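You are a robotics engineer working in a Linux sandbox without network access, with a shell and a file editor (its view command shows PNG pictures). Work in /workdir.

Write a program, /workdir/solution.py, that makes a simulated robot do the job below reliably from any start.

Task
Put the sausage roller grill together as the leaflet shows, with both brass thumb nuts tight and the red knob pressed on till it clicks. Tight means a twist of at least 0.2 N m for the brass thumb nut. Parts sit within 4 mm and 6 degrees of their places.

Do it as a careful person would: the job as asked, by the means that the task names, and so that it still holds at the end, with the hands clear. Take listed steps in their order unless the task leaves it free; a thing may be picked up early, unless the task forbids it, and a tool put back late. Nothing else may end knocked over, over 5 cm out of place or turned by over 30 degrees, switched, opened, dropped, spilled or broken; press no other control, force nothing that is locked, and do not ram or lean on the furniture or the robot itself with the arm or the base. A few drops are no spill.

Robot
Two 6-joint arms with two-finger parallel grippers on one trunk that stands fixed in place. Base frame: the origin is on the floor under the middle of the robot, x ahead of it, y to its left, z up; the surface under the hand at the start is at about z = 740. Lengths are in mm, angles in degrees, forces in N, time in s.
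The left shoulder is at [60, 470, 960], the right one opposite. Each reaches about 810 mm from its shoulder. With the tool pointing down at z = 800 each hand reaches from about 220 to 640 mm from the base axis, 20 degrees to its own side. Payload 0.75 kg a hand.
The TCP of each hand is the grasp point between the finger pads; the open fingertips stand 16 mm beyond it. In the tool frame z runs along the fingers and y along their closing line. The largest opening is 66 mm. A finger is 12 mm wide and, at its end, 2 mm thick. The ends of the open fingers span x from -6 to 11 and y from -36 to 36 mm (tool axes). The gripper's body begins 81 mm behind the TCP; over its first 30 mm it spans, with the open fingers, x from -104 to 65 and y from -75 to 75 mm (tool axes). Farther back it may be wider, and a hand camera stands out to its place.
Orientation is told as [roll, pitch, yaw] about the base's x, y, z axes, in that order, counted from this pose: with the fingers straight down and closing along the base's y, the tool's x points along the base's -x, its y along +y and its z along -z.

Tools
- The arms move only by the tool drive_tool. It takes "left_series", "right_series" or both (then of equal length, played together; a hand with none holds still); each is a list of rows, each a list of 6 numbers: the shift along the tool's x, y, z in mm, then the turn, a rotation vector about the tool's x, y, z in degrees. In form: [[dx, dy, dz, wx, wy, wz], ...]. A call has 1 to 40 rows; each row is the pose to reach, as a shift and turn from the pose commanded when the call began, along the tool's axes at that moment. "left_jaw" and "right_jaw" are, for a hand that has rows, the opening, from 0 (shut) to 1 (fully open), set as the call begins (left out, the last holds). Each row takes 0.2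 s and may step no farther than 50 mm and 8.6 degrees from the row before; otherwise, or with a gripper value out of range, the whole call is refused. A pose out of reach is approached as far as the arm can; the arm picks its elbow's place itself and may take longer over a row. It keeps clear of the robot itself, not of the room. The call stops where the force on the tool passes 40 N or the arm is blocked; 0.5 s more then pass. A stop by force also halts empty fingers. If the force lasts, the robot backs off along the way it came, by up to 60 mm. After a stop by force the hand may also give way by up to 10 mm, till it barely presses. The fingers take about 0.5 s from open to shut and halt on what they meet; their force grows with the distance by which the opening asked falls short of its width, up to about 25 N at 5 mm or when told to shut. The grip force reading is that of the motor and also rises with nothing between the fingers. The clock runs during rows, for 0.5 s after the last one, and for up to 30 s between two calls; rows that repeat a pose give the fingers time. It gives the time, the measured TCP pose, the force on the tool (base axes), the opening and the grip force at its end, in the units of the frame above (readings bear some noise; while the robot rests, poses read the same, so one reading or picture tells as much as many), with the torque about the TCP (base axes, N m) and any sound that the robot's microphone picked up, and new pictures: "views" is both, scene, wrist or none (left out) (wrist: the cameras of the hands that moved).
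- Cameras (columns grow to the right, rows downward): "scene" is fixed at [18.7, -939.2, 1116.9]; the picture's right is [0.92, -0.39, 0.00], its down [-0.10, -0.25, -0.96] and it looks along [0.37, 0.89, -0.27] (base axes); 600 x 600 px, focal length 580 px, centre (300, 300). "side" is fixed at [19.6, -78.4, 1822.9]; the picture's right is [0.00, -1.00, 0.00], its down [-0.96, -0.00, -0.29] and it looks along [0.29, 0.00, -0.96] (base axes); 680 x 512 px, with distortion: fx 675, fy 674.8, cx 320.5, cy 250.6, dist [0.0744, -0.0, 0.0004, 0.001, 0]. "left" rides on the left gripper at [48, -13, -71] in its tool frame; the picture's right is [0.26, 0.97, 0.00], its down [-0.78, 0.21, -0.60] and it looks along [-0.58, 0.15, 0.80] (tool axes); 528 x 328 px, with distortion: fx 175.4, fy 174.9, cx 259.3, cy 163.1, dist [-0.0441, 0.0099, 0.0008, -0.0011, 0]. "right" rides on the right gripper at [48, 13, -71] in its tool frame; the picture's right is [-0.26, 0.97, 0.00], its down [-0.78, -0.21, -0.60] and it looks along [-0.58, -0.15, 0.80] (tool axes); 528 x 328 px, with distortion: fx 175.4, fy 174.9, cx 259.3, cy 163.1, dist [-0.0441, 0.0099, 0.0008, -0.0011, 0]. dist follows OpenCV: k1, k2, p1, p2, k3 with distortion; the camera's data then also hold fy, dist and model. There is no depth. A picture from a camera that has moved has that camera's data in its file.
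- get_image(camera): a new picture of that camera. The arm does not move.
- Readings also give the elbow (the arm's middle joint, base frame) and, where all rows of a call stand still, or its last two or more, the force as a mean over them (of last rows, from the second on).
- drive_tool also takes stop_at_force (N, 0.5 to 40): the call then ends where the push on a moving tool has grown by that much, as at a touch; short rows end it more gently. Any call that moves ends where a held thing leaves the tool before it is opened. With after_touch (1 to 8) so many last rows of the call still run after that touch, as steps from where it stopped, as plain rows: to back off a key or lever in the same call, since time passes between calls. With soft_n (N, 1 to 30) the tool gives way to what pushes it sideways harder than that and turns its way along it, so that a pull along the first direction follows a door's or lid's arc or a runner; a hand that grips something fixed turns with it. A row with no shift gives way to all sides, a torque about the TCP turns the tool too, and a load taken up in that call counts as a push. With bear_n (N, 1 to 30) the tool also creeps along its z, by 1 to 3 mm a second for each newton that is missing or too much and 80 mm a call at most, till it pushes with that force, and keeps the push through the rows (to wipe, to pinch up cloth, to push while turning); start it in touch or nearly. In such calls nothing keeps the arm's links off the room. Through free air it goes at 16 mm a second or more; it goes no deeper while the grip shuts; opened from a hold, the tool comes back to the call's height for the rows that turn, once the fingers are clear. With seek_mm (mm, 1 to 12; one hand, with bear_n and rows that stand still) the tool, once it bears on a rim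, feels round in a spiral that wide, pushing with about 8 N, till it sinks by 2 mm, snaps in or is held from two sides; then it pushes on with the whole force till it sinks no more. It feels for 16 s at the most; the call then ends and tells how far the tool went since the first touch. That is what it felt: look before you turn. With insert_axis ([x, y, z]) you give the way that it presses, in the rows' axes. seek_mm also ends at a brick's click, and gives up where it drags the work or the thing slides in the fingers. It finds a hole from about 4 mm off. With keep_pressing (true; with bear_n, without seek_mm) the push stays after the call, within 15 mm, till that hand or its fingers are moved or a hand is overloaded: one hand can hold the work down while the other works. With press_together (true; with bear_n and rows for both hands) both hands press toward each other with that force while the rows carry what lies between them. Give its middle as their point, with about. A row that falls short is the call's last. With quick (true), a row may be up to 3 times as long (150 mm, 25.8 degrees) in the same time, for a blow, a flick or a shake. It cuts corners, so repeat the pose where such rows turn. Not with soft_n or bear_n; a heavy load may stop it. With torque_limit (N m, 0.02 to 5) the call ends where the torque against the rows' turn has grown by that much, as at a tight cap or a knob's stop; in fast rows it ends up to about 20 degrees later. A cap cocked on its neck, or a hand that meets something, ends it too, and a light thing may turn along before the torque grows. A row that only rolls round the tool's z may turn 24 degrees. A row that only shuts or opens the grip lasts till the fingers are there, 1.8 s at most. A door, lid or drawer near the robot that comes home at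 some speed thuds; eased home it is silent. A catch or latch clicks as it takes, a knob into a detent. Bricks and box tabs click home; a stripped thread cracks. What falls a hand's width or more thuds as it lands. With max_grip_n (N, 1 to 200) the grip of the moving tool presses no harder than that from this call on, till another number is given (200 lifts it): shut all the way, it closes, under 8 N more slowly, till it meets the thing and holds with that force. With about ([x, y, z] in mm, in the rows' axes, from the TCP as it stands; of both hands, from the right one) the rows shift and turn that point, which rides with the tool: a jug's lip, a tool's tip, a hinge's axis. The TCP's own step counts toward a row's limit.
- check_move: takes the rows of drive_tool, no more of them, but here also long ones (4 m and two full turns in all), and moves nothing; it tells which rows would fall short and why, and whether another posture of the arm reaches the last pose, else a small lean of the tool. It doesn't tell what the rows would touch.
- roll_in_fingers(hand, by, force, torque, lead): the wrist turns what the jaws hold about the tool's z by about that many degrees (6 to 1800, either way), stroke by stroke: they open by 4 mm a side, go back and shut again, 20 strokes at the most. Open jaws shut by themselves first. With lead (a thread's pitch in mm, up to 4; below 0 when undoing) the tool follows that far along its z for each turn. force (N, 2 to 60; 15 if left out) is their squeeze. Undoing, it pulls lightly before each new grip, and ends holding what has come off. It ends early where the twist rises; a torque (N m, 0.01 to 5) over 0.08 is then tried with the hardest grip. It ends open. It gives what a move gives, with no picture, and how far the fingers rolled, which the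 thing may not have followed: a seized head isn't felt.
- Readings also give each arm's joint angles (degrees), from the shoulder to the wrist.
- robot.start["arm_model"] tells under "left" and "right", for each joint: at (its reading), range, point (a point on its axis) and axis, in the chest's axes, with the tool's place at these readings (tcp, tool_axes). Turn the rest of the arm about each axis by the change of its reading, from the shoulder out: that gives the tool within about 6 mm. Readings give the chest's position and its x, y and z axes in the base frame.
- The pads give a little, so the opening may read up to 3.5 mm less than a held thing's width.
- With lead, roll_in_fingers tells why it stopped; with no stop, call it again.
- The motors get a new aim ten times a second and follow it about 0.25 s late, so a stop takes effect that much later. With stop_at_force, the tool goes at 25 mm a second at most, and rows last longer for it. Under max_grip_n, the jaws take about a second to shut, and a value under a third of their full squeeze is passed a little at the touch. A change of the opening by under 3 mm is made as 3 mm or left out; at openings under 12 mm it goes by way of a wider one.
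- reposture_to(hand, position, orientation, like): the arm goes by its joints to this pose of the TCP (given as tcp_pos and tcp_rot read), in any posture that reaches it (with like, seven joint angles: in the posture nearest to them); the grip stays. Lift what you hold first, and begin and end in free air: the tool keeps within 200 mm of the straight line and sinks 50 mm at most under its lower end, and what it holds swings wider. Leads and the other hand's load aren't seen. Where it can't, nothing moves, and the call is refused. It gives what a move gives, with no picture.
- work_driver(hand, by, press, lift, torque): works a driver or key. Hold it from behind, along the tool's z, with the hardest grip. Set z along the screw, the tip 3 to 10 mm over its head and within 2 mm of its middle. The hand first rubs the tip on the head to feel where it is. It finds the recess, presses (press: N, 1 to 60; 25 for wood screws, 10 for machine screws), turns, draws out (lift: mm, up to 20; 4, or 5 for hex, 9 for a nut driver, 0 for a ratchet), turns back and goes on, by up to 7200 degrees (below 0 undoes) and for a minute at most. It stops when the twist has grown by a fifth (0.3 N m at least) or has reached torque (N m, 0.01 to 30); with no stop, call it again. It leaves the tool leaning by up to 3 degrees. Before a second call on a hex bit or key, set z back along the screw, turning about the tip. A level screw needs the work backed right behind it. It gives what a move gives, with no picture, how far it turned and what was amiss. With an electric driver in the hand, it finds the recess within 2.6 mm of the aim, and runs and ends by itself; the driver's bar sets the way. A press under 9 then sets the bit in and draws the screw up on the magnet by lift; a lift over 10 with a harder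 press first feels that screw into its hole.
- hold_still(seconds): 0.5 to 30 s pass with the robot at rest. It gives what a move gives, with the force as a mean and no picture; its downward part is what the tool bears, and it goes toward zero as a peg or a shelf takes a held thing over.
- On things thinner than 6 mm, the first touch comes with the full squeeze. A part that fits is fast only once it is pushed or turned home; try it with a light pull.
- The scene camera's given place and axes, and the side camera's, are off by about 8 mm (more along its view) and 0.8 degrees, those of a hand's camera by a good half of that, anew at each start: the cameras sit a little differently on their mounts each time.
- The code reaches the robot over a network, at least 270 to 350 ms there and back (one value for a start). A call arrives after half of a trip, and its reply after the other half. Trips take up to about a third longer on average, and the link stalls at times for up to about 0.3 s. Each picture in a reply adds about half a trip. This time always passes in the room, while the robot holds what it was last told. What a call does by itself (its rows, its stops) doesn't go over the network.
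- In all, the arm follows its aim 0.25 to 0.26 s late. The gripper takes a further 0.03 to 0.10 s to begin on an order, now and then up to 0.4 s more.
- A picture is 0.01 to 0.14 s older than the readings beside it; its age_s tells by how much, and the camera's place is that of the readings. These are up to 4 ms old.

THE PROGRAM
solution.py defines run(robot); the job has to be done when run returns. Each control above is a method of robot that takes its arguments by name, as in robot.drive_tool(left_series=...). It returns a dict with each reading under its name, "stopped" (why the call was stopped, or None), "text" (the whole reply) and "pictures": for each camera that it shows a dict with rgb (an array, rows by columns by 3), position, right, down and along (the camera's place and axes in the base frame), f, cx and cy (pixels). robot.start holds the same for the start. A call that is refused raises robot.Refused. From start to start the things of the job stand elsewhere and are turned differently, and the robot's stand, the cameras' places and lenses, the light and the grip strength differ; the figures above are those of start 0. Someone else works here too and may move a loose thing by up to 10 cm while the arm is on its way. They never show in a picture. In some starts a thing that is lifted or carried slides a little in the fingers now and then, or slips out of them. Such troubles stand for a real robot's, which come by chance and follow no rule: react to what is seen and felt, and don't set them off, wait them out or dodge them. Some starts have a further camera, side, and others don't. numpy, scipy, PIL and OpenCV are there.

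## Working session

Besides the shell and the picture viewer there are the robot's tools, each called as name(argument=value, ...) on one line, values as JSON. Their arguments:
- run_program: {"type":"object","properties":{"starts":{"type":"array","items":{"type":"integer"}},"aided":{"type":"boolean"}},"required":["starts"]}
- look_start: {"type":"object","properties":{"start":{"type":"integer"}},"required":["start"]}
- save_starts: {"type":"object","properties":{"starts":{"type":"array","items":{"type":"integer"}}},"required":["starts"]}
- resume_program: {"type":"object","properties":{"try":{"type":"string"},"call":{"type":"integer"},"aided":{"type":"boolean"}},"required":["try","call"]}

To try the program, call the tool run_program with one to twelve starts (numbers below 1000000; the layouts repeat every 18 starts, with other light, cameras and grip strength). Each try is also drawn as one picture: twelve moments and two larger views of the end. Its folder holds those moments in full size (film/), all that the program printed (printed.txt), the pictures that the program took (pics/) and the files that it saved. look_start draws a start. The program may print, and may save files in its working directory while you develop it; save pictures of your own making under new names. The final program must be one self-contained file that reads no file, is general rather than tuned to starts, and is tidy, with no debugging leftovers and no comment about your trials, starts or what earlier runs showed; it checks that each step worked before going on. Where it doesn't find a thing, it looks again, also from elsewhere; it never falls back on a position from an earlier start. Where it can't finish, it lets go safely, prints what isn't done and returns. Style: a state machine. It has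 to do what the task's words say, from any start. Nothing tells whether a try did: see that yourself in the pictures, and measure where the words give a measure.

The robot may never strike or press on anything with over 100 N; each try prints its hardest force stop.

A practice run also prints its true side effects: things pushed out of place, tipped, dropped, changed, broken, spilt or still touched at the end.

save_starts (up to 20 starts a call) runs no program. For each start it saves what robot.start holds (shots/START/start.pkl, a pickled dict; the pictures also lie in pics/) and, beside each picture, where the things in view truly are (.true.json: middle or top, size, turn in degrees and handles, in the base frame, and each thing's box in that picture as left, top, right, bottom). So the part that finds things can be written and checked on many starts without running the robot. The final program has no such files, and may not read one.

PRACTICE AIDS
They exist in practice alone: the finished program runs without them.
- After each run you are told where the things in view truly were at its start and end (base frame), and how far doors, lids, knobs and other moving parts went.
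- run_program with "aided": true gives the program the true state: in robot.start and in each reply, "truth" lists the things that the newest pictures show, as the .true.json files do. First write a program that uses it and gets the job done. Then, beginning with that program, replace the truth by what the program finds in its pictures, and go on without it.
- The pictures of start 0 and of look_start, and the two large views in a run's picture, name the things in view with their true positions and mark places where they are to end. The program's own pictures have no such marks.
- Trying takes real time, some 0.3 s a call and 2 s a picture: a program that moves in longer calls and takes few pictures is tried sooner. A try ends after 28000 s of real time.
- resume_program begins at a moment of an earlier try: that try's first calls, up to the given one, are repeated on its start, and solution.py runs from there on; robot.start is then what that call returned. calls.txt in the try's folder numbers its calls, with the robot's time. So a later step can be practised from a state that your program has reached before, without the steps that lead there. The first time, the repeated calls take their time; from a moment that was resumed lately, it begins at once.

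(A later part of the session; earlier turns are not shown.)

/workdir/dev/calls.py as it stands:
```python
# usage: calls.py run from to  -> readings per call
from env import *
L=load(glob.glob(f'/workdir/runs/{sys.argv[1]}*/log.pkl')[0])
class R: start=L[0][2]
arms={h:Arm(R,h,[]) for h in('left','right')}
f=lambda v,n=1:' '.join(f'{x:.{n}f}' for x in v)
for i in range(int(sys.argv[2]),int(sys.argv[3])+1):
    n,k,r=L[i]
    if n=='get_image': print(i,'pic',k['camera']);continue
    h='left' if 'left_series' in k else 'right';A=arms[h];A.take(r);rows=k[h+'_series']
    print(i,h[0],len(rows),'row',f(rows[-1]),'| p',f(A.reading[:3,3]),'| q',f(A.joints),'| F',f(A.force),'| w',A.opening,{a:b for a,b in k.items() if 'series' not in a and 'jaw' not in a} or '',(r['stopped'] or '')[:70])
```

```bash
cd /workdir/dev; export OMP_NUM_THREADS=1 OPENBLAS_NUM_THREADS=1; sed -n '1071,1113p' ../runs/040_start9910/log.txt | cut -c1-150 | grep -v "knob 1 "; python calls.py 040_start9910 1015 1024 | cut -c1-190; echo; grep -n -A32 "== fasten the knob" ../runs/040_start11714/log.txt | grep -E "poke|push|pressed|TROUBLE|let off|track knob" | cut -c1-150
```

```text
== fasten the knob 1954.1 call 1014
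poke left 48.0 [-11.89  -4.    35.21]
      settle [ 0.5 -4.3 -1.1 -0.2 -0.1 -0.4] [-8.2  9.7  2.7] 
      settle [-0.5 -0.1 -0.8 -0.   0.3 -0.2] [ 11.2 -13.4  -2.6] 
HEARD ['snap']
    push [ -0.  -0. -16.] [ 0.2  2.5  1.8 -4.1  3.2 -0.2] q [ 0.2 -0.3  0.2 -3.   1.6  0.3] [ 7.7 -5.5 17.2]
    let off [-0.2 -0.4  0.5  0.1  1.2 -0.6] [-11.8  14.1  -4.3]
  pressed [-3.3  3.4 -2.3 -0.7  2.6  1.5] ['snap']
stopped: stopped in row 4 (left hand): the force on the tool passed its limit at 40 N (the readings are from after the stop); the commanded pose is no
TROUBLE in fasten: stopped in row 4 (left hand): the force on the tool passed its limit at 40 N (the readings are from after the stop); the commanded 
checkpoint trouble1021 call 1021
== recover the knob 1970.2 call 1021
      ODD cradle 0.23/213
      track body 0 0.04/127 None [0. 0. 0. 0. 0. 0.]
      track body 1 0.10/136 None [0. 0. 0. 0. 0. 0.]
    spotted body [514. -75. 820.] 0.31/55
      ODD board 0.01/73
      ODD cradle 0.05/155
      ODD body 0.25/49
      track knob 0 0.62/31 6.2 [ 0.3 -0.2  0.   0.3  0.   0. ]
== fasten the knob 2010.4 call 1033
poke left 36.0 [-9.4  -4.   37.44]
      settle [-2.  -1.2 -0.9 -0.2  0.1  0.1] [-9.4  9.8  0.5] 
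      settle [-0.5 -0.  -0.6 -0.2 -0.   0.2] [-6.5  6.5  0.5] 
    push [ -0.  -0. -16.] [ 0.2  2.4  1.7  0.5  3.1 -0.2] q [-0.   0.   0.1  0.6  1.1 -0.5] [ 13.1 -12.8  18.2]
    let off [ 0.1 -0.1 -0.5 -0.2  0.5  0.4] [-2.5  0.6 -1.8]
  pressed [-2.1  3.1 -3.1  1.   0.7  0.1] ['snap']
      ODD board 0.01/30
      ODD cradle 0.06/164
      track knob 0 0.75/47 15.5 [ 0.   0.1 -2.   0.5  0.3  0. ]
== check the knob 2031.6 call 1042
  checked [ 0.2 -0.4 -0.2]
== choose [] 2031.6 call 1042
== inspect [] 2031.6 call 1042
      ODD board 0.01/102
      ODD cradle 0.06/198
      track body 0 0.36/75 72.9 [ 0.   0.4 -0.1  0.   0.   0.2]
      track body 1 0.35/77 71.4 [ 0.   0.6 -0.1  0.   0.   0.2]
      track pan 0 0.47/33 1.7 [ 0.3 -0.  -0.  -0.   0.   0.1]
      track pan 1 0.67/26 6.4 [ 2.   0.8  1.7 -0.6 -0.6  0.6]
  inspected [[-0.9, -1.0, 0.7], [-0.9, -2.9, 0.8], [0.6, -2.9, 0.2], [0.6, -1.1, 0.1]]
1015 l 18 row 4.3 -25.7 -3.0 -11.6 8.8 76.4 | p 547.4 -0.2 887.6 | q -48.0 56.1 -34.1 35.7 24.3 42.2 | F 0.8 0.1 2.5 | w 0.0  
1016 pic left
1017 l 6 row -0.8 -0.4 48.2 0.1 0.1 0.4 | p 578.1 -22.2 851.1 | q -47.1 68.1 -50.1 29.2 27.3 49.9 | F -8.2 9.7 2.7 | w 0.0  
1018 l 2 row 2.0 13.6 -12.7 -0.9 -0.1 -0.8 | p 577.2 -18.0 851.4 | q -46.9 67.3 -48.8 29.0 27.3 50.1 | F 11.2 -13.4 -2.6 | w 0.0  
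1019 l 13 row 11.5 -71.4 27.9 9.3 2.3 -2.6 | p 574.4 -14.2 849.0 | q -46.7 66.9 -48.6 26.0 28.8 50.4 | F 7.7 -5.5 17.2 | w 0.0  
1020 l 4 row -16.8 68.6 -41.7 -9.9 -2.6 3.3 | p 574.1 -15.1 849.4 | q -47.1 66.9 -48.3 29.1 28.5 49.4 | F -11.8 14.1 -4.3 | w 0.0  
1021 l 4 row -0.7 0.2 -41.4 -0.4 -0.8 0.1 | p 566.2 -8.4 849.2 | q -47.2 64.4 -43.4 30.9 26.6 47.3 | F -23.7 24.5 7.7 | w 0.0  stopped in row 4 (left hand): the force on the tool passed its 
1022 l 3 row -0.6 0.1 -44.1 0.2 -0.2 0.0 | p 543.6 4.6 862.3 | q -47.9 57.7 -33.1 35.2 23.9 41.8 | F 8.6 -10.2 -4.0 | w 0.0  
1023 r 3 row 0.0 0.0 0.0 0.0 0.0 0.0 | p 321.4 -415.9 1037.8 | q 9.6 -5.9 11.0 2.8 85.1 -6.8 | F 0.7 -0.4 0.8 | w 65.9  
1024 r 3 row -3.4 1.6 -43.5 -0.1 0.6 -0.4 | p 323.8 -415.8 1078.9 | q 9.6 -5.1 2.5 2.7 93.6 -6.8 | F -6.1 -0.8 -3.9 | w 65.9  

672-poke right 23.99999999999999 [-2.85 -0.   40.74]
676-    push [ -0.  -0. -16.] [-0.   2.2  1.5  3.6  1.8 -0. ] q [-0.7 -0.  -0.1  2.8  0.4 -0.2] [12.4  6.8 20.1]
677-    let off [ 0.  -0.2  0.1  0.5  0.  -0.6] [ 4.8  3.  -1.5]
678-  pressed [-1.  -1.6 -1.5  1.9  1.9 -1.4] []
679-    push [ -0.  -0. -22.] [-0.   3.   2.   4.8  2.5 -0. ] q [-0.9  0.2 -0.3  3.6  0.7  0.2] [11.9  5.4 25.1]
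680-    let off [-0.  -0.  -0.   0.3  0.2  0. ] [ 4.8  3.3 -2.3]
681-  pressed [-3.2 -0.1 -1.7  2.6  2.7 -1.6] []
682-    push [ -0.  -0. -28.] [-0.1  3.8  2.6  6.   3.2 -0. ] q [-1.1  0.1 -0.2  4.3  1.  -0. ] [12.4  6.  31.9]
683-    let off [-0.  -0.1  0.1 -0.3 -0.4 -0.1] [ 3.3  1.7 -1.6]
684-  pressed [-4.6 -1.7 -1.8  3.   3.7 -2.1] []
685-      track knob 0 0.85/14 6.3 [ 0.   0.  -0.6 -0.   0.  -0. ]
686-      track knob 1 0.85/14 6.3 [ 0.2 -0.  -0.7 -0.2  0.  -0. ]
687-TROUBLE in fasten: the knob did not click
692-      track knob 0 0.67/33 8.6 [ 0.  -0.3  0.1  0.2 -0.1  0. ]
693-      track knob 1 0.74/34 11.2 [ 0.1 -1.3 -0.6 -0.1 -0.3 -0. ]
695-poke right 17.999999999999986 [-1.14 -0.   40.95]
699-    push [ -0.  -0. -16.] [-0.   2.2  1.5 -0.9  1.6 -0. ] q [ 0.2 -0.1  0.2 -0.8  0.4  0. ] [ 3.   2.6 17.5]
700-    let off [ 0.1 -0.1  0.1 -0.1  0.4 -0.2] [ 3.2  1.8 -1.8]
701-  pressed [-1.6 -1.3 -1.1 -1.  -0.   0.4] []
702-    push [ -0.  -0. -22.] [-0.   3.   2.  -1.2  2.1 -0. ] q [ 0.2  0.2 -0.1 -0.5  0.5 -0.1] [-1.7 -0.8 24.2]
703-    let off [ 0.1  0.1 -0.3 -0.2  0.   0.2] [-2.8 -1.7 -4. ]
704-  pressed [-2.8 -0.9 -1.2 -1.   0.3  0.6] []
706-TROUBLE in fasten: stopped in row 11 (right hand): the force on the tool passed its limit at 40 N (the readings are from after the stop); the comm
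711-      track knob 0 0.74/34 11.5 [ 0.1 -0.  -0.1 -0.  -0.1 -0. ]
712-      track knob 1 0.75/34 11.3 [ 0.5 -1.4 -2.5  2.3  0.3  0. ]
714-poke right 17.999999999999986 [-8.75  0.   38.48]
717-    push [ -0.  -0. -16.] [-0.   2.2  1.4  2.6  1.5  0. ] q [-0.5  0.3 -0.3  1.7  0.4  0. ] [ 0.1 -1.8 17.8]
718-    let off [-0.2  0.2 -0.3  0.1  0.1 -0. ] [ 0.9 -0.6 -2.1]
719-  pressed [-0.5 -0.7 -2.   1.2  1.3 -0.9] ['snap']
720-      track knob 0 0.84/33 14.2 [ 0.2 -0.2 -1.3  0.1  0.3  0. ]
721-      track knob 1 0.85/34 15.2 [ 0.4 -0.3 -3.  -0.   0.2  0. ]
```

```bash
cd /workdir; wc -l src/*.py; ls runs | tail -20
```

```text
   106 src/a_geometry.py
   129 src/b_shapes.py
   197 src/c_picture.py
   163 src/d_parts.py
   244 src/e_arm.py
   365 src/f_world.py
   150 src/g_cell.py
   223 src/h_plan.py
   101 src/i_handling.py
   220 src/j_fitting.py
   184 src/k_machine.py
  2082 total
038_start142
038_start143
038_start76
038_start82
039_start10800
039_start11714
039_start1801
039_start2704
039_start3605
039_start4506
039_start5408
039_start6312
039_start7213
039_start8115
039_start9016
039_start9910
040_start11714
040_start4506
040_start9016
040_start9910
```

```bash
cd /workdir; cat src/e_arm.py src/j_fitting.py
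```

```text
# ---------------------------------------------------------------- the arms

JOINT_AXES = np.array([Z, Y, Y, X, Y, X])
TOOL_AXES = np.c_[-Z, Y, X]
UPPER_ARM, FOREARM, HAND_LENGTH, OPEN = 305.8, 300.0, 199.7, 66.0
LINKS = np.array([0 * X, UPPER_ARM * Z, FOREARM * X, 0 * X, HAND_LENGTH * X, 0 * X])
JOINT_RANGE = np.array([(-120, 120), (-85, 79), (-76, 74), (-150, 150), (8, 123), (-171, 171)], float)
JOINT_STIFFNESS = np.array([43.0, 265.0, 227.0, 10.0, 37.0, 10.0])
LONGEST_SPAN = 602.0


class Trouble(Exception):
    """A step did not work out."""


class Dropped(Trouble):
    """A part has slipped out of the fingers."""


def forward(base, joints):
    """The tool's pose, and its twist for each degree of each joint."""
    pose, origins, axes = base, [], []
    for axis, link, angle in zip(JOINT_AXES, LINKS, joints):
        origins.append(pose[:3, 3])
        axes.append(pose[:3, :3] @ axis)
        rotation = turn(axis * angle)
        pose = pose @ frame(rotation @ link, rotation)
    return pose @ frame(rotation=TOOL_AXES), np.c_[np.cross(axes, pose[:3, 3] - origins) * RAD, axes].T


def backward(base, pose):
    """The joint angles, elbow up, that bring the tool to a pose or as near as the arm is long."""
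    local = inverse(base) @ pose
    wrist = apply(local, -HAND_LENGTH * Z)
    span = min(norm(wrist), LONGEST_SPAN)
    at_shoulder = np.arccos(np.clip((span ** 2 + UPPER_ARM ** 2 - FOREARM ** 2) / (2 * span * UPPER_ARM), -1, 1))
    at_elbow = np.arccos(np.clip((UPPER_ARM ** 2 + FOREARM ** 2 - span ** 2) / (2 * UPPER_ARM * FOREARM), -1, 1))
    slew = np.arctan2(wrist[1], wrist[0]) / RAD
    lift = (np.arctan2(norm(wrist[:2]), wrist[2]) - at_shoulder) / RAD
    elbow = 90 - at_elbow / RAD
    rest = (turn(slew * Z) @ turn((lift + elbow) * Y)).T @ local[:3, :3] @ TOOL_AXES.T
    hand = np.arctan2(rest[1, 0], -rest[2, 0]), np.arccos(np.clip(rest[0, 0], -1, 1)), np.arctan2(rest[0, 1], rest[0, 2])
    return np.r_[slew, lift, elbow, np.degrees(hand)]


def lag(joints, lean):
    """How far each joint's aim lies from the joint: its sag, and its friction, which opposes the way it leans."""
    upper, fore = joints[1] * RAD, (joints[1] + joints[2]) * RAD
    load = np.array([0, 0.6 * np.sin(upper) + 0.55 * np.cos(fore), np.cos(fore), 0, 0, 0])
    friction = np.array([0.11, 0.3, 0.15, 0.1, 0.1, 0.22]) + np.array([0, 0.5, 0.2, 0, 0, 0]) * np.abs(load)
    friction[2] *= np.interp(joints[2], (-50, -30, 0), (0.62, 0.92, 1))
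    return lean * friction - np.array([0, 1.15, 0.55, 0, 0, 0]) * load


class Arm:
    """One arm: its readings, what is known of their errors, and moves to true poses."""

    def __init__(self, robot, name, sounds):
        self.robot, self.name, self.sounds = robot, name, sounds
        self.side = 1 if name == "left" else -1
        self.shoulder = frame(np.add(robot.start["chest position"], robot.start["arm_model"][name]["point"][1]))
        self.base, self.offsets, self.slack = self.shoulder, np.zeros(6), np.zeros(6)
        self.take(robot.start)
        self.lean, self.goal, self.aim = np.zeros(6), self.joints, self.joints
        self.partner, self.gripped = None, 0.0
        self.picture, self.seen_from = Picture(robot.start["pictures"][name]), self.reading
        self.mount = inverse(self.reading) @ self.picture.given

    def take(self, reply):
        """Takes in the readings of a reply."""
        rotation = Rotation.from_euler("xyz", reply[self.name + "_tcp_rot"], degrees=True).as_matrix() @ DOWN
        self.reading = frame(reply[self.name + "_tcp_pos"], rotation)
        self.joints = backward(self.shoulder, self.reading)
        self.opening = reply[self.name + "_gripper_width"]
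        self.force, self.torque = np.array(reply[self.name + "_contact_force"]), np.array(reply[self.name + "_ft_torque"])
        self.reply = reply

    def listen(self, reply):
        self.sounds += re.findall(r"heard: (.*)", reply["text"])
        if 'heard' in reply["text"]: log('HEARD', self.sounds[-1:])

    def take_picture(self):
        reply = self.robot.get_image(camera=self.name)
        self.listen(reply)
        self.picture = Picture(reply["pictures"][self.name])

    @property
    def pose(self):
        return self.placed(self.joints)

    @property
    def lost_hold(self):
        return self.opening < max(self.gripped - 5, self.gripped / 3)

    @property
    def camera(self):
        return self.pose @ self.mount

    def outfit(self, pose=None, opening=None):
        """The shapes and poses of the fingers and the gripper's body."""
        pose, opening = self.pose if pose is None else pose, self.opening if opening is None else opening
        return [(finger, pose @ frame(side * opening / 2 * Y)) for finger, side in zip(FINGERS, (-1, 1))] + [(HAND, pose)]

    def solve(self, pose):
        return backward(self.base, nudged(pose, -self.slack)) - self.offsets

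    def margin(self, pose):
        """By how many degrees the joints keep within their ranges at a pose."""
        joints = self.solve(pose)
        return float(np.minimum(joints - JOINT_RANGE[:, 0], JOINT_RANGE[:, 1] - joints).min())

    def keeps_off_trunk(self, pose):
        """Whether the gripper's body stays clear of the beam between the arms and of this arm's foot."""
        corners = apply(pose, HAND_CORNERS) - self.shoulder[:3, 3]
        beam = (corners[:, 0] < 116) & (corners[:, 2] < -74)
        foot = (np.hypot(corners[:, 0], corners[:, 1]) < 128) & (corners[:, 2] < -45)
        return not (beam | foot).any()

    def placed(self, joints):
        """The true pose of the tool at some joint readings."""
        return nudged(forward(self.base, joints + self.offsets)[0], self.slack)

    def route(self, start, pose, straight=True, speed=1.0):
        """Joint angles, one set for each row, on the way to a pose; slow where a stretched arm would misread forces."""
        here, shares = self.placed(start), np.linspace(0, 1, 25)
        if straight:
            twist = difference(pose, here)
            way = np.array([start] + [self.solve(nudged(here, twist * share)) for share in shares[1:]])
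        else:
            way = start + shares[:, None] * (self.solve(pose) - start)
        way = np.clip(way, *JOINT_RANGE.T)
        steps = [difference(b, a) for a, b in itertools.pairwise(self.placed(joints) for joints in way)]
        speeds = np.minimum(speed, np.interp(way[1:, 2], (-62, -42), (0.35, 1)))
        rows = np.cumsum(np.r_[0, [max(norm(s[:3]) / 34, norm(s[3:]) / 6.5) for s in steps] / speeds] + 1e-9)
        ticks = np.linspace(0, rows[-1], int(rows[-1]) + 2)[1:]
        return list(np.array([np.interp(ticks, rows, column) for column in way.T]).T)

    def begin(self):
        """Takes the joints as they are for the start of a move."""
        self.goal, self.aim = self.joints, self.joints + lag(self.joints, self.lean)
        return self.goal

    def aims(self, way):
        """The aims that lead the joints along a way in spite of sag and friction."""
        aims = []
        for goal in way:
            moves = np.abs(goal - self.goal) > 0.03
            self.lean, self.goal = np.where(moves, np.sign(goal - self.goal), self.lean), np.where(moves, goal, self.goal)
            aims.append(self.goal + lag(self.goal, self.lean))
        return aims

    def rows(self, aims):
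        """The rows of one call that lead through the first aims, and the aims that are left."""
        start = last = forward(self.shoulder, self.aim)[0]
        rows, aims = [], list(aims)
        while aims and len(rows) < 36:
            self.aim = aims.pop(0)
            goal = forward(self.shoulder, self.aim)[0]
            twist = difference(goal, last)
            count = int(max(norm(twist[:3]) / 49, norm(twist[3:]) / 8.4)) + 1
            for share in np.arange(1, count + 1) / count:
                step = inverse(start) @ nudged(last, twist * share)
                rows.append(np.r_[step[:3, 3], turn_vector(step)].tolist())
            last = goal
        return rows, aims

    def follow(self, way, jaw=None, **options):
        """Leads the joints along a way. Gives False where a limit that was asked for ended it."""
        limited = bool(options)
        if jaw is not None:
            options[self.name + "_jaw"] = float(np.clip(jaw / OPEN, 0, 1))
        aims = self.aims(way)
        while aims:
            rows, aims = self.rows(aims)
            reply = self.robot.drive_tool(**{self.name + "_series": rows}, **options)
            for arm in (self, self.partner):
                arm.take(reply)
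            self.listen(reply)
            if reply["stopped"]:
                log('stopped:', reply["stopped"])
                self.begin()
                if "left the tool" in reply["stopped"]:
                    raise Dropped(reply["stopped"])
                if not limited:
                    raise Trouble(reply["stopped"])
                return False
        return True

    def move(self, *poses, speed=1.0, **options):
        """Goes through true poses on straight lines."""
        way = [self.begin()]
        for pose in poses:
            way += self.route(way[-1], pose, speed=speed)
        return self.follow(way[1:], **options)

    def wiggle(self, pose, width=1.0, rows=24):
        """Goes slowly to a pose while the wrist circles a little, so that what the hand holds finds its way in."""
        start, share, phase = self.begin(), np.arange(1, rows + 1) / rows, np.arange(rows) * 65 * RAD
        way = start + share[:, None] * (self.solve(pose) - start)
        way[:-1, 3:5] += width * (np.c_[np.cos(phase), np.sin(phase)] * (0.2 + 0.5 * share[:, None]))[:-1]
        self.follow(way)

    def rates(self, point):
        """How far a point that rides with the tool shifts for each degree of each joint."""
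        pose, rates = forward(self.base, self.joints + self.offsets)
        return rates[:3] + np.cross(rates[3:].T * RAD, pose[:3, :3] @ point).T

    def push(self, force):
        """Pushes with the fingertips, by aiming each soft joint as far off as the force bends it, and lets off again.

        Gives the pose that the tool got to.
        """
        start = self.begin()
        bend = force @ self.rates(np.array([PAD_MIDDLE, 0, FINGERTIP])) / JOINT_STIFFNESS / (1000 * RAD ** 2)
        self.follow([start + share * bend for share in (*np.linspace(0.1, 1, 10), 1, 1, 1)])
        log('    push', force.round(1), bend.round(1), 'q', (self.joints - start).round(1), self.force)
        reached = self.pose
        self.follow([start + share * bend for share in (0.75, 0.5, 0.25, 0)])
        log('    let off', (self.joints - start).round(1), self.force)
        return reached

    def grip(self, opening, rows=3):
        self.follow([self.begin()] * rows, jaw=opening)

    def settle(self, pose, within, points=((0, 0, 0),), axes=np.eye(3), tries=5):
        """Corrects what a move has left, till some points that ride with the tool are about so near their places.

        Each correction goes by way of a small roll, since the robot ignores aims that are too near the last one.
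        """
        for leeway in 1.2 ** np.arange(tries):
            here = self.pose
            misses = apply(pose, points) - apply(here, points)
            spread = np.linalg.norm((misses - misses.mean(0)) @ axes / within, axis=1).max()
            askew = spread > 0.5 * leeway or norm(difference(pose, here)[3:]) > 0.7 * leeway
            blocked = (self.force[2] > 10 or norm(self.force) > 24) and self.force @ misses.mean(0) < 0
            log('      settle', difference(here, pose).round(1), self.force, 'blocked' * bool(blocked))
            if blocked or (np.linalg.norm(misses @ axes / within, axis=1).max() < leeway and not askew):
                return
            rates = self.rates(np.mean(points, axis=0))
            step = self.solve(pose) - self.joints if askew else np.r_[np.linalg.solve(rates[:, :3], misses.mean(0)), 0, 0, 0]
            start = self.begin()
            self.follow([start + 0.4 * step + (0, 0, 0, 0, 0, 1.5), start + 0.8 * step])


# ---------------------------------------------------------------- fitting parts to the body

# For each kind: the room to lift it, the spare opening to let it go, the heights of the rims that it has to pass, the points
# on it that have to be in line there, their play along the body's axes, and how loosely the part lies once it is let go.
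Fit = collections.namedtuple("Fit", "lift spare rims points play loose")
FITS = {"pan": Fit(70, 6, (WALL_TOP, LIP_TOP), rectangle((94, 77)), (1.6, 1.0, 3.0), (2, 1, 0, 0, 0, 0.4)),
        "roller": Fit(42, 4, (WALL_TOP + 10.5,), (-78 * Y, 78 * Y), (1.8, 0.7, 3.0), (0.5, 0.5, 0, 0, 0, 0)),
        "bar": Fit(32, 8, (STUD_TOP, PIN_TOP), (-STUD_X * X, STUD_X * X), (0.8, 0.8, 3.0), (0.3, 0.3, 0, 0, 0, 0)),
        "nut": Fit(14, 8, (STUD_TOP,), (0 * X,), (0.6, 0.6, 2.2), (0, 0, 1.5, 1, 1, 0)),
        "knob": Fit(18, 7, (SPINDLE[2],), (0 * X,), (0.6, 0.6, 2.2), (0, 0, 2.5, 1, 1, 0))}
NUDGES = [0 * X, 0 * X] + [heading(angle) for angle in (90, 270, 0, 180)]
ON_ITS_STUD = Doubt([(0.1, 0.1, 0.8, 0.2, 0.2, 0)], 0.3, 0.0)
PAN_PUSH, KNOB_PUSHES = 6, (16, 22, 28)
PITCH, THREAD = 1.0, 6.5
SNUG, FIRM, TIGHT, ENOUGH_SIGNS = 0.15, 0.26, 0.36, 3


class Fitter(Handler):
    """Lowers parts into their places, and makes them fast."""

    def tool_for(self, thing, place):
        """The pose of the tool that has the part in it at a place on the body."""
        return self.body.pose @ place @ inverse(thing.local)

    def misses(self, thing, place):
        """How far the part's leading points are from where they would be at a place, along the body's axes."""
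        points = FITS[thing.kind].points
        return apply(inverse(self.body.pose) @ thing.pose, points) - apply(place, points)

    def sits(self, thing, place, within):
        """Whether a part is within so much of a place on the body, whichever way round it lies."""
        if thing.kind != "roller" and angle_between(thing.pose[:3, 2], self.body.pose[:3, 2]) > 5:
            return False
        return any((np.abs(self.misses(thing, place @ symmetry)) < within).all() for symmetry in SYMMETRIES[thing.kind])

    def arrive(self, thing, place):
        """Brings the held part to a pose high over the body, and sees the body past it."""
        arm = thing.holder
        self.travel(arm, self.tool_for(thing, place))
        self.check_load(thing)
        self.mind(self.body)
        aside = 25 * unit(arm.pose[:3, 1] * (1, 1, 0))
        for side in (1, -1):
            pose = shifted(self.tool_for(thing, place), side * aside + 8 * Z)
            if self.body.seen < 45 and arm.margin(pose) > 12:
                arm.move(pose, speed=0.5)
                self.look(arm)
                self.mind(self.body)
                log('  aside', side, f'{self.body.agreement:.2f}/{self.body.seen:.0f}')

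    def steer(self, thing, place):
        """Brings the held part to a pose over the body, by sight."""
        arm, fit = thing.holder, FITS[thing.kind]
        arm.move(self.tool_for(thing, place), speed=0.25)
        for _ in range(3):
            arm.settle(self.tool_for(thing, place), fit.play, apply(thing.local, fit.points), self.body.pose[:3, :3], 4)
            self.check_load(thing)
            self.mind(self.body)
            log('  steer', self.misses(thing, place).round(1).tolist(), f'{self.body.agreement:.2f}/{self.body.seen:.0f}')
            if np.linalg.norm(self.misses(thing, place) / fit.play, axis=1).max() < 1.6:
                return

    def pass_rim(self, thing, stance, rim):
        """Lowers the held part past a rim. Where it lands on it, feels around for the way in, then tries a little aside."""
        arm, place, height = stance.arm, stance.place, rim - stance.place[2, 3]
        for nudge in NUDGES:
            tool, swung = self.tool_for(thing, place), norm(turn_vector(thing.local @ stance.grip.pose))
            if swung > 22 or arm.margin(tool) < 0 or self.clearance(arm, tool, arm.opening, [thing]) < -2.5:
                raise Trouble(f"the {thing.kind} lies too badly in the fingers")
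            self.steer(thing, shifted(place, nudge + (height + 3.5) * Z))
            below = self.tool_for(thing, shifted(place, nudge + max(height - 8, min(height - 6.5, -1.5)) * Z))
            for width, deeper in ((1, 0), (2, 4)):
                arm.wiggle(shifted(below, -deeper * Z), width)
                self.check_load(thing)
                log('  lowered', (self.misses(thing, place) - height * Z).round(1).tolist(), arm.force)
                if self.misses(thing, place)[:, 2].max() < height - 2.5:
                    return
            arm.move(shifted(arm.pose, (height + 6 - self.misses(thing, place)[:, 2].min()) * Z), speed=0.25)
        raise Trouble(f"the {thing.kind} would not go in")

    def insert(self, thing, stance):
        """Brings the held part to the stance's place on the body and lets it go there."""
        arm, fit, place = thing.holder, FITS[thing.kind], stance.place
        self.attempt = arm, self.body.pose @ place @ stance.grip.pose
        self.arrive(thing, shifted(place, (fit.rims[0] + 26 - place[2, 3]) * Z))
        for rim in fit.rims:
            if rim != LIP_TOP or place[0, 3] > -8:
                self.pass_rim(thing, stance, rim)
        while (height := self.misses(thing, place)[:, 2].max()) > 1.5:
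            arm.wiggle(self.tool_for(thing, shifted(place, max(height - 16, -1) * Z)), 0.5, rows=8)
            log('  down', self.misses(thing, place).round(1).tolist(), arm.force)
            if self.misses(thing, place)[:, 2].max() > height - 1.5:
                break
        self.let_go(thing, gape(stance.grip, fit.spare), self.body)
        self.world.put(thing, place, fit.loose, self.body)
        return self.look(arm, thing, LIKELY_SEATED)

    def poke(self, thing, pose):
        """Brings the shut fingers to where they can push a part, and gives the arm."""
        planner = Planner(self, thing)
        stance = planner.best(planner.offers(POKES[thing.kind]), pose, 10)
        if not stance.arm:
            raise Trouble(f"the {thing.kind} cannot be reached for pushing")
        arm, tool = stance.arm, inverse(pose) @ stance.place @ stance.grip.pose
        self.attempt = arm, stance.place @ stance.grip.pose
        log('poke', arm.name, angle_between(stance.grip.pose[:3, 2], -Z), stance.grip.pose[:3, 3])
        self.travel(arm, thing.pose @ tool @ frame(-STANDOFF * Z), jaw=0)
        self.look(arm)
        arm.move(thing.pose @ tool, speed=0.25)
        arm.settle(thing.pose @ tool, within=(1.2, 1.2, 1.5))
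        return arm

    def slide_home(self, pan, seat):
        """Pushes the pan along the bay up to the lip."""
        arm, ahead = self.poke(pan, self.body.pose @ seat), self.body.pose[:3, 0]
        gaps = (gap_between(arm.outfit(shifted(arm.pose, step * ahead)), [(pan.shape, pan.pose)]) for step in range(30))
        free = next((step for step, gap in enumerate(gaps) if gap < 0.5), 0)
        start, way = arm.pose, -self.misses(pan, seat)[:, 0].mean()
        arm.move(shifted(start, (free + way - 1) * ahead), speed=0.15)
        log('  pushed', free, way, (arm.pose - start)[:3, 3] @ ahead, arm.force)
        pushed = np.clip((arm.push(PAN_PUSH * ahead) - start)[:3, 3] @ ahead - free, 0, way)
        log('  pushed', free, way, pushed)
        arm.move(shifted(arm.pose, -7 * ahead), shifted(arm.pose, -7 * ahead) @ frame(-STANDOFF * Z), speed=0.5)
        self.world.put(pan, shifted(pan.local, pushed * X), FITS["pan"].loose, self.body)
        self.look(arm, pan, LIKELY_SEATED)

    def press(self, knob):
        """Presses the knob down with the fingertips, harder each time, and tells whether it has clicked."""
        arm = self.poke(knob, knob.pose)
        before = arm.pose
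        for push in KNOB_PUSHES:
            reached = arm.push(-push * Z)
            log('  pressed', difference(reached, before).round(1), arm.sounds)
            if self.clicked() or norm((reached - before)[:2, 3]) > 9:
                break
        arm.move(shifted(arm.pose, 6 * Z), before @ frame(-STANDOFF * Z), speed=0.5)
        self.world.loosen(knob, FITS["knob"].loose)
        self.look(arm, knob, LIKELY_SEATED)
        return self.clicked()

    def clicked(self):
        return any(re.search("snap|click", sound) for sound in self.sounds)

    def screw(self, nut, seat):
        """Turns a nut down its stud, stroke by stroke, and tells whether it got tight.

        An upright hand measures the twist. A leaning one cannot, so it turns the resisting nut on till the pads slip,
        which takes a greater twist than is asked.
        """
        arm, grip, first, last = Planner(self, nut).strokes(self.body.pose @ seat)
        log('strokes', arm.name, angle_between(grip.pose[:3, 2], -Z), first, last)

        def tool(angle, height):
            return self.body.pose @ seat @ flat(0, 0, height, angle) @ grip.pose

        def angle_now():
            middle = (first + last) / 2
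            return middle + wrap(yaw_of(inverse(tool(middle, 0) @ inverse(grip.pose)) @ arm.pose @ inverse(grip.pose)))

        def arc(end, height, lead=0.0):
            arm.begin()
            angles = np.linspace(angle_now(), end, int(abs(end - angle_now()) / 8) + 2)
            return [arm.solve(tool(angle, height + lead * (angle - angles[0]) / 360)) for angle in angles[1:]]

        def tighten(height):
            """Turns on in small steps, and counts the twists that are well over what is asked."""
            signs = 0
            for angle in np.arange(angle_now() - 4, max(last, angle_now() - 40) - 1, -4):
                arm.follow([arm.solve(tool(angle, height))] * 2)
                twist = arm.torque @ arm.reading[:3, 2] / grip.pose[2, 2]
                log(f'    tighten {angle:.0f}', difference(arm.pose, tool(angle, height)).round(1), arm.force, arm.torque, round(twist, 2), arm.opening)
                signs += ENOUGH_SIGNS if twist > TIGHT else twist > FIRM
                if signs >= ENOUGH_SIGNS:
                    break
            return signs

        def stroke(height):
            """Turns the gripped nut, and gives the number of signs that it is tight."""
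            end = max(last, first - 44) if nut.signs_of_tightness else last
            resists = not arm.follow(arc(end, height, PITCH), torque_limit=SNUG)
            slipped = norm((arm.pose - tool(angle_now(), height))[:2, 3]) > 4
            log(f'  stroke h {height:.1f} {nut.agreement:.2f} w {arm.opening} to {angle_now():.0f}', difference(arm.pose, tool(angle_now(), height))[:3].round(1), arm.force, arm.torque, resists, slipped)
            if height > 2.5 or not (resists or slipped):
                return 0
            if resists and angle_between(grip.pose[:3, 2], -Z) < 8:
                return tighten(height)
            if not slipped:
                arm.follow(arc(max(last, angle_now() - 24), height))
                log(f'    forced {angle_now():.0f}', difference(arm.pose, tool(angle_now(), height)).round(1), arm.force, arm.torque, arm.opening)
            return 1

        self.attempt = arm, tool(first, THREAD)
        self.travel(arm, tool(first, THREAD) @ frame(-STANDOFF * Z), jaw=NUT_GAPE)
        self.look(arm, nut, LIKELY_SEATED)
        self.mind(self.body)
        arm.move(tool(first, self.misses(nut, seat)[0, 2]), speed=0.25)
        turned, tight = 0, False
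        while not tight and turned < 360 * (THREAD / PITCH + 3):
            if not (self.look(arm, nut, ON_ITS_STUD) or self.world.track(arm, self.body, LIKELY_UNMOVED)):
                raise Trouble("the nut is no longer between the fingers")
            height = float(np.clip(self.misses(nut, seat)[0, 2], 0, THREAD + 2))
            arm.settle(tool(first, height), within=(0.9, 0.9, 1.5))
            log('  at', difference(arm.pose, tool(first, height)).round(1))
            if norm((arm.pose - tool(first, height))[:3, 3]) > 3.5:
                raise Trouble("the fingers did not get to the nut")
            arm.grip(0, rows=4)
            if abs(arm.opening - grip.width) > 3:
                raise Trouble("the grip on the nut missed")
            nut.signs_of_tightness += stroke(height)
            turned, tight = turned + first - last, nut.signs_of_tightness >= ENOUGH_SIGNS
            height = max(0, height - PITCH * (first - angle_now()) / 360)
            self.world.put(nut, shifted(seat, height * Z), (0.3, 0.3, 0.5, 0.5, 0.5, 0.1), self.body)
            arm.grip(NUT_GAPE)
            if not tight:
                arm.follow(arc(first, height))
        arm.move(arm.pose @ frame(-STANDOFF * Z), speed=0.5)
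        self.look(arm, nut, LIKELY_SEATED)
        return tight
```

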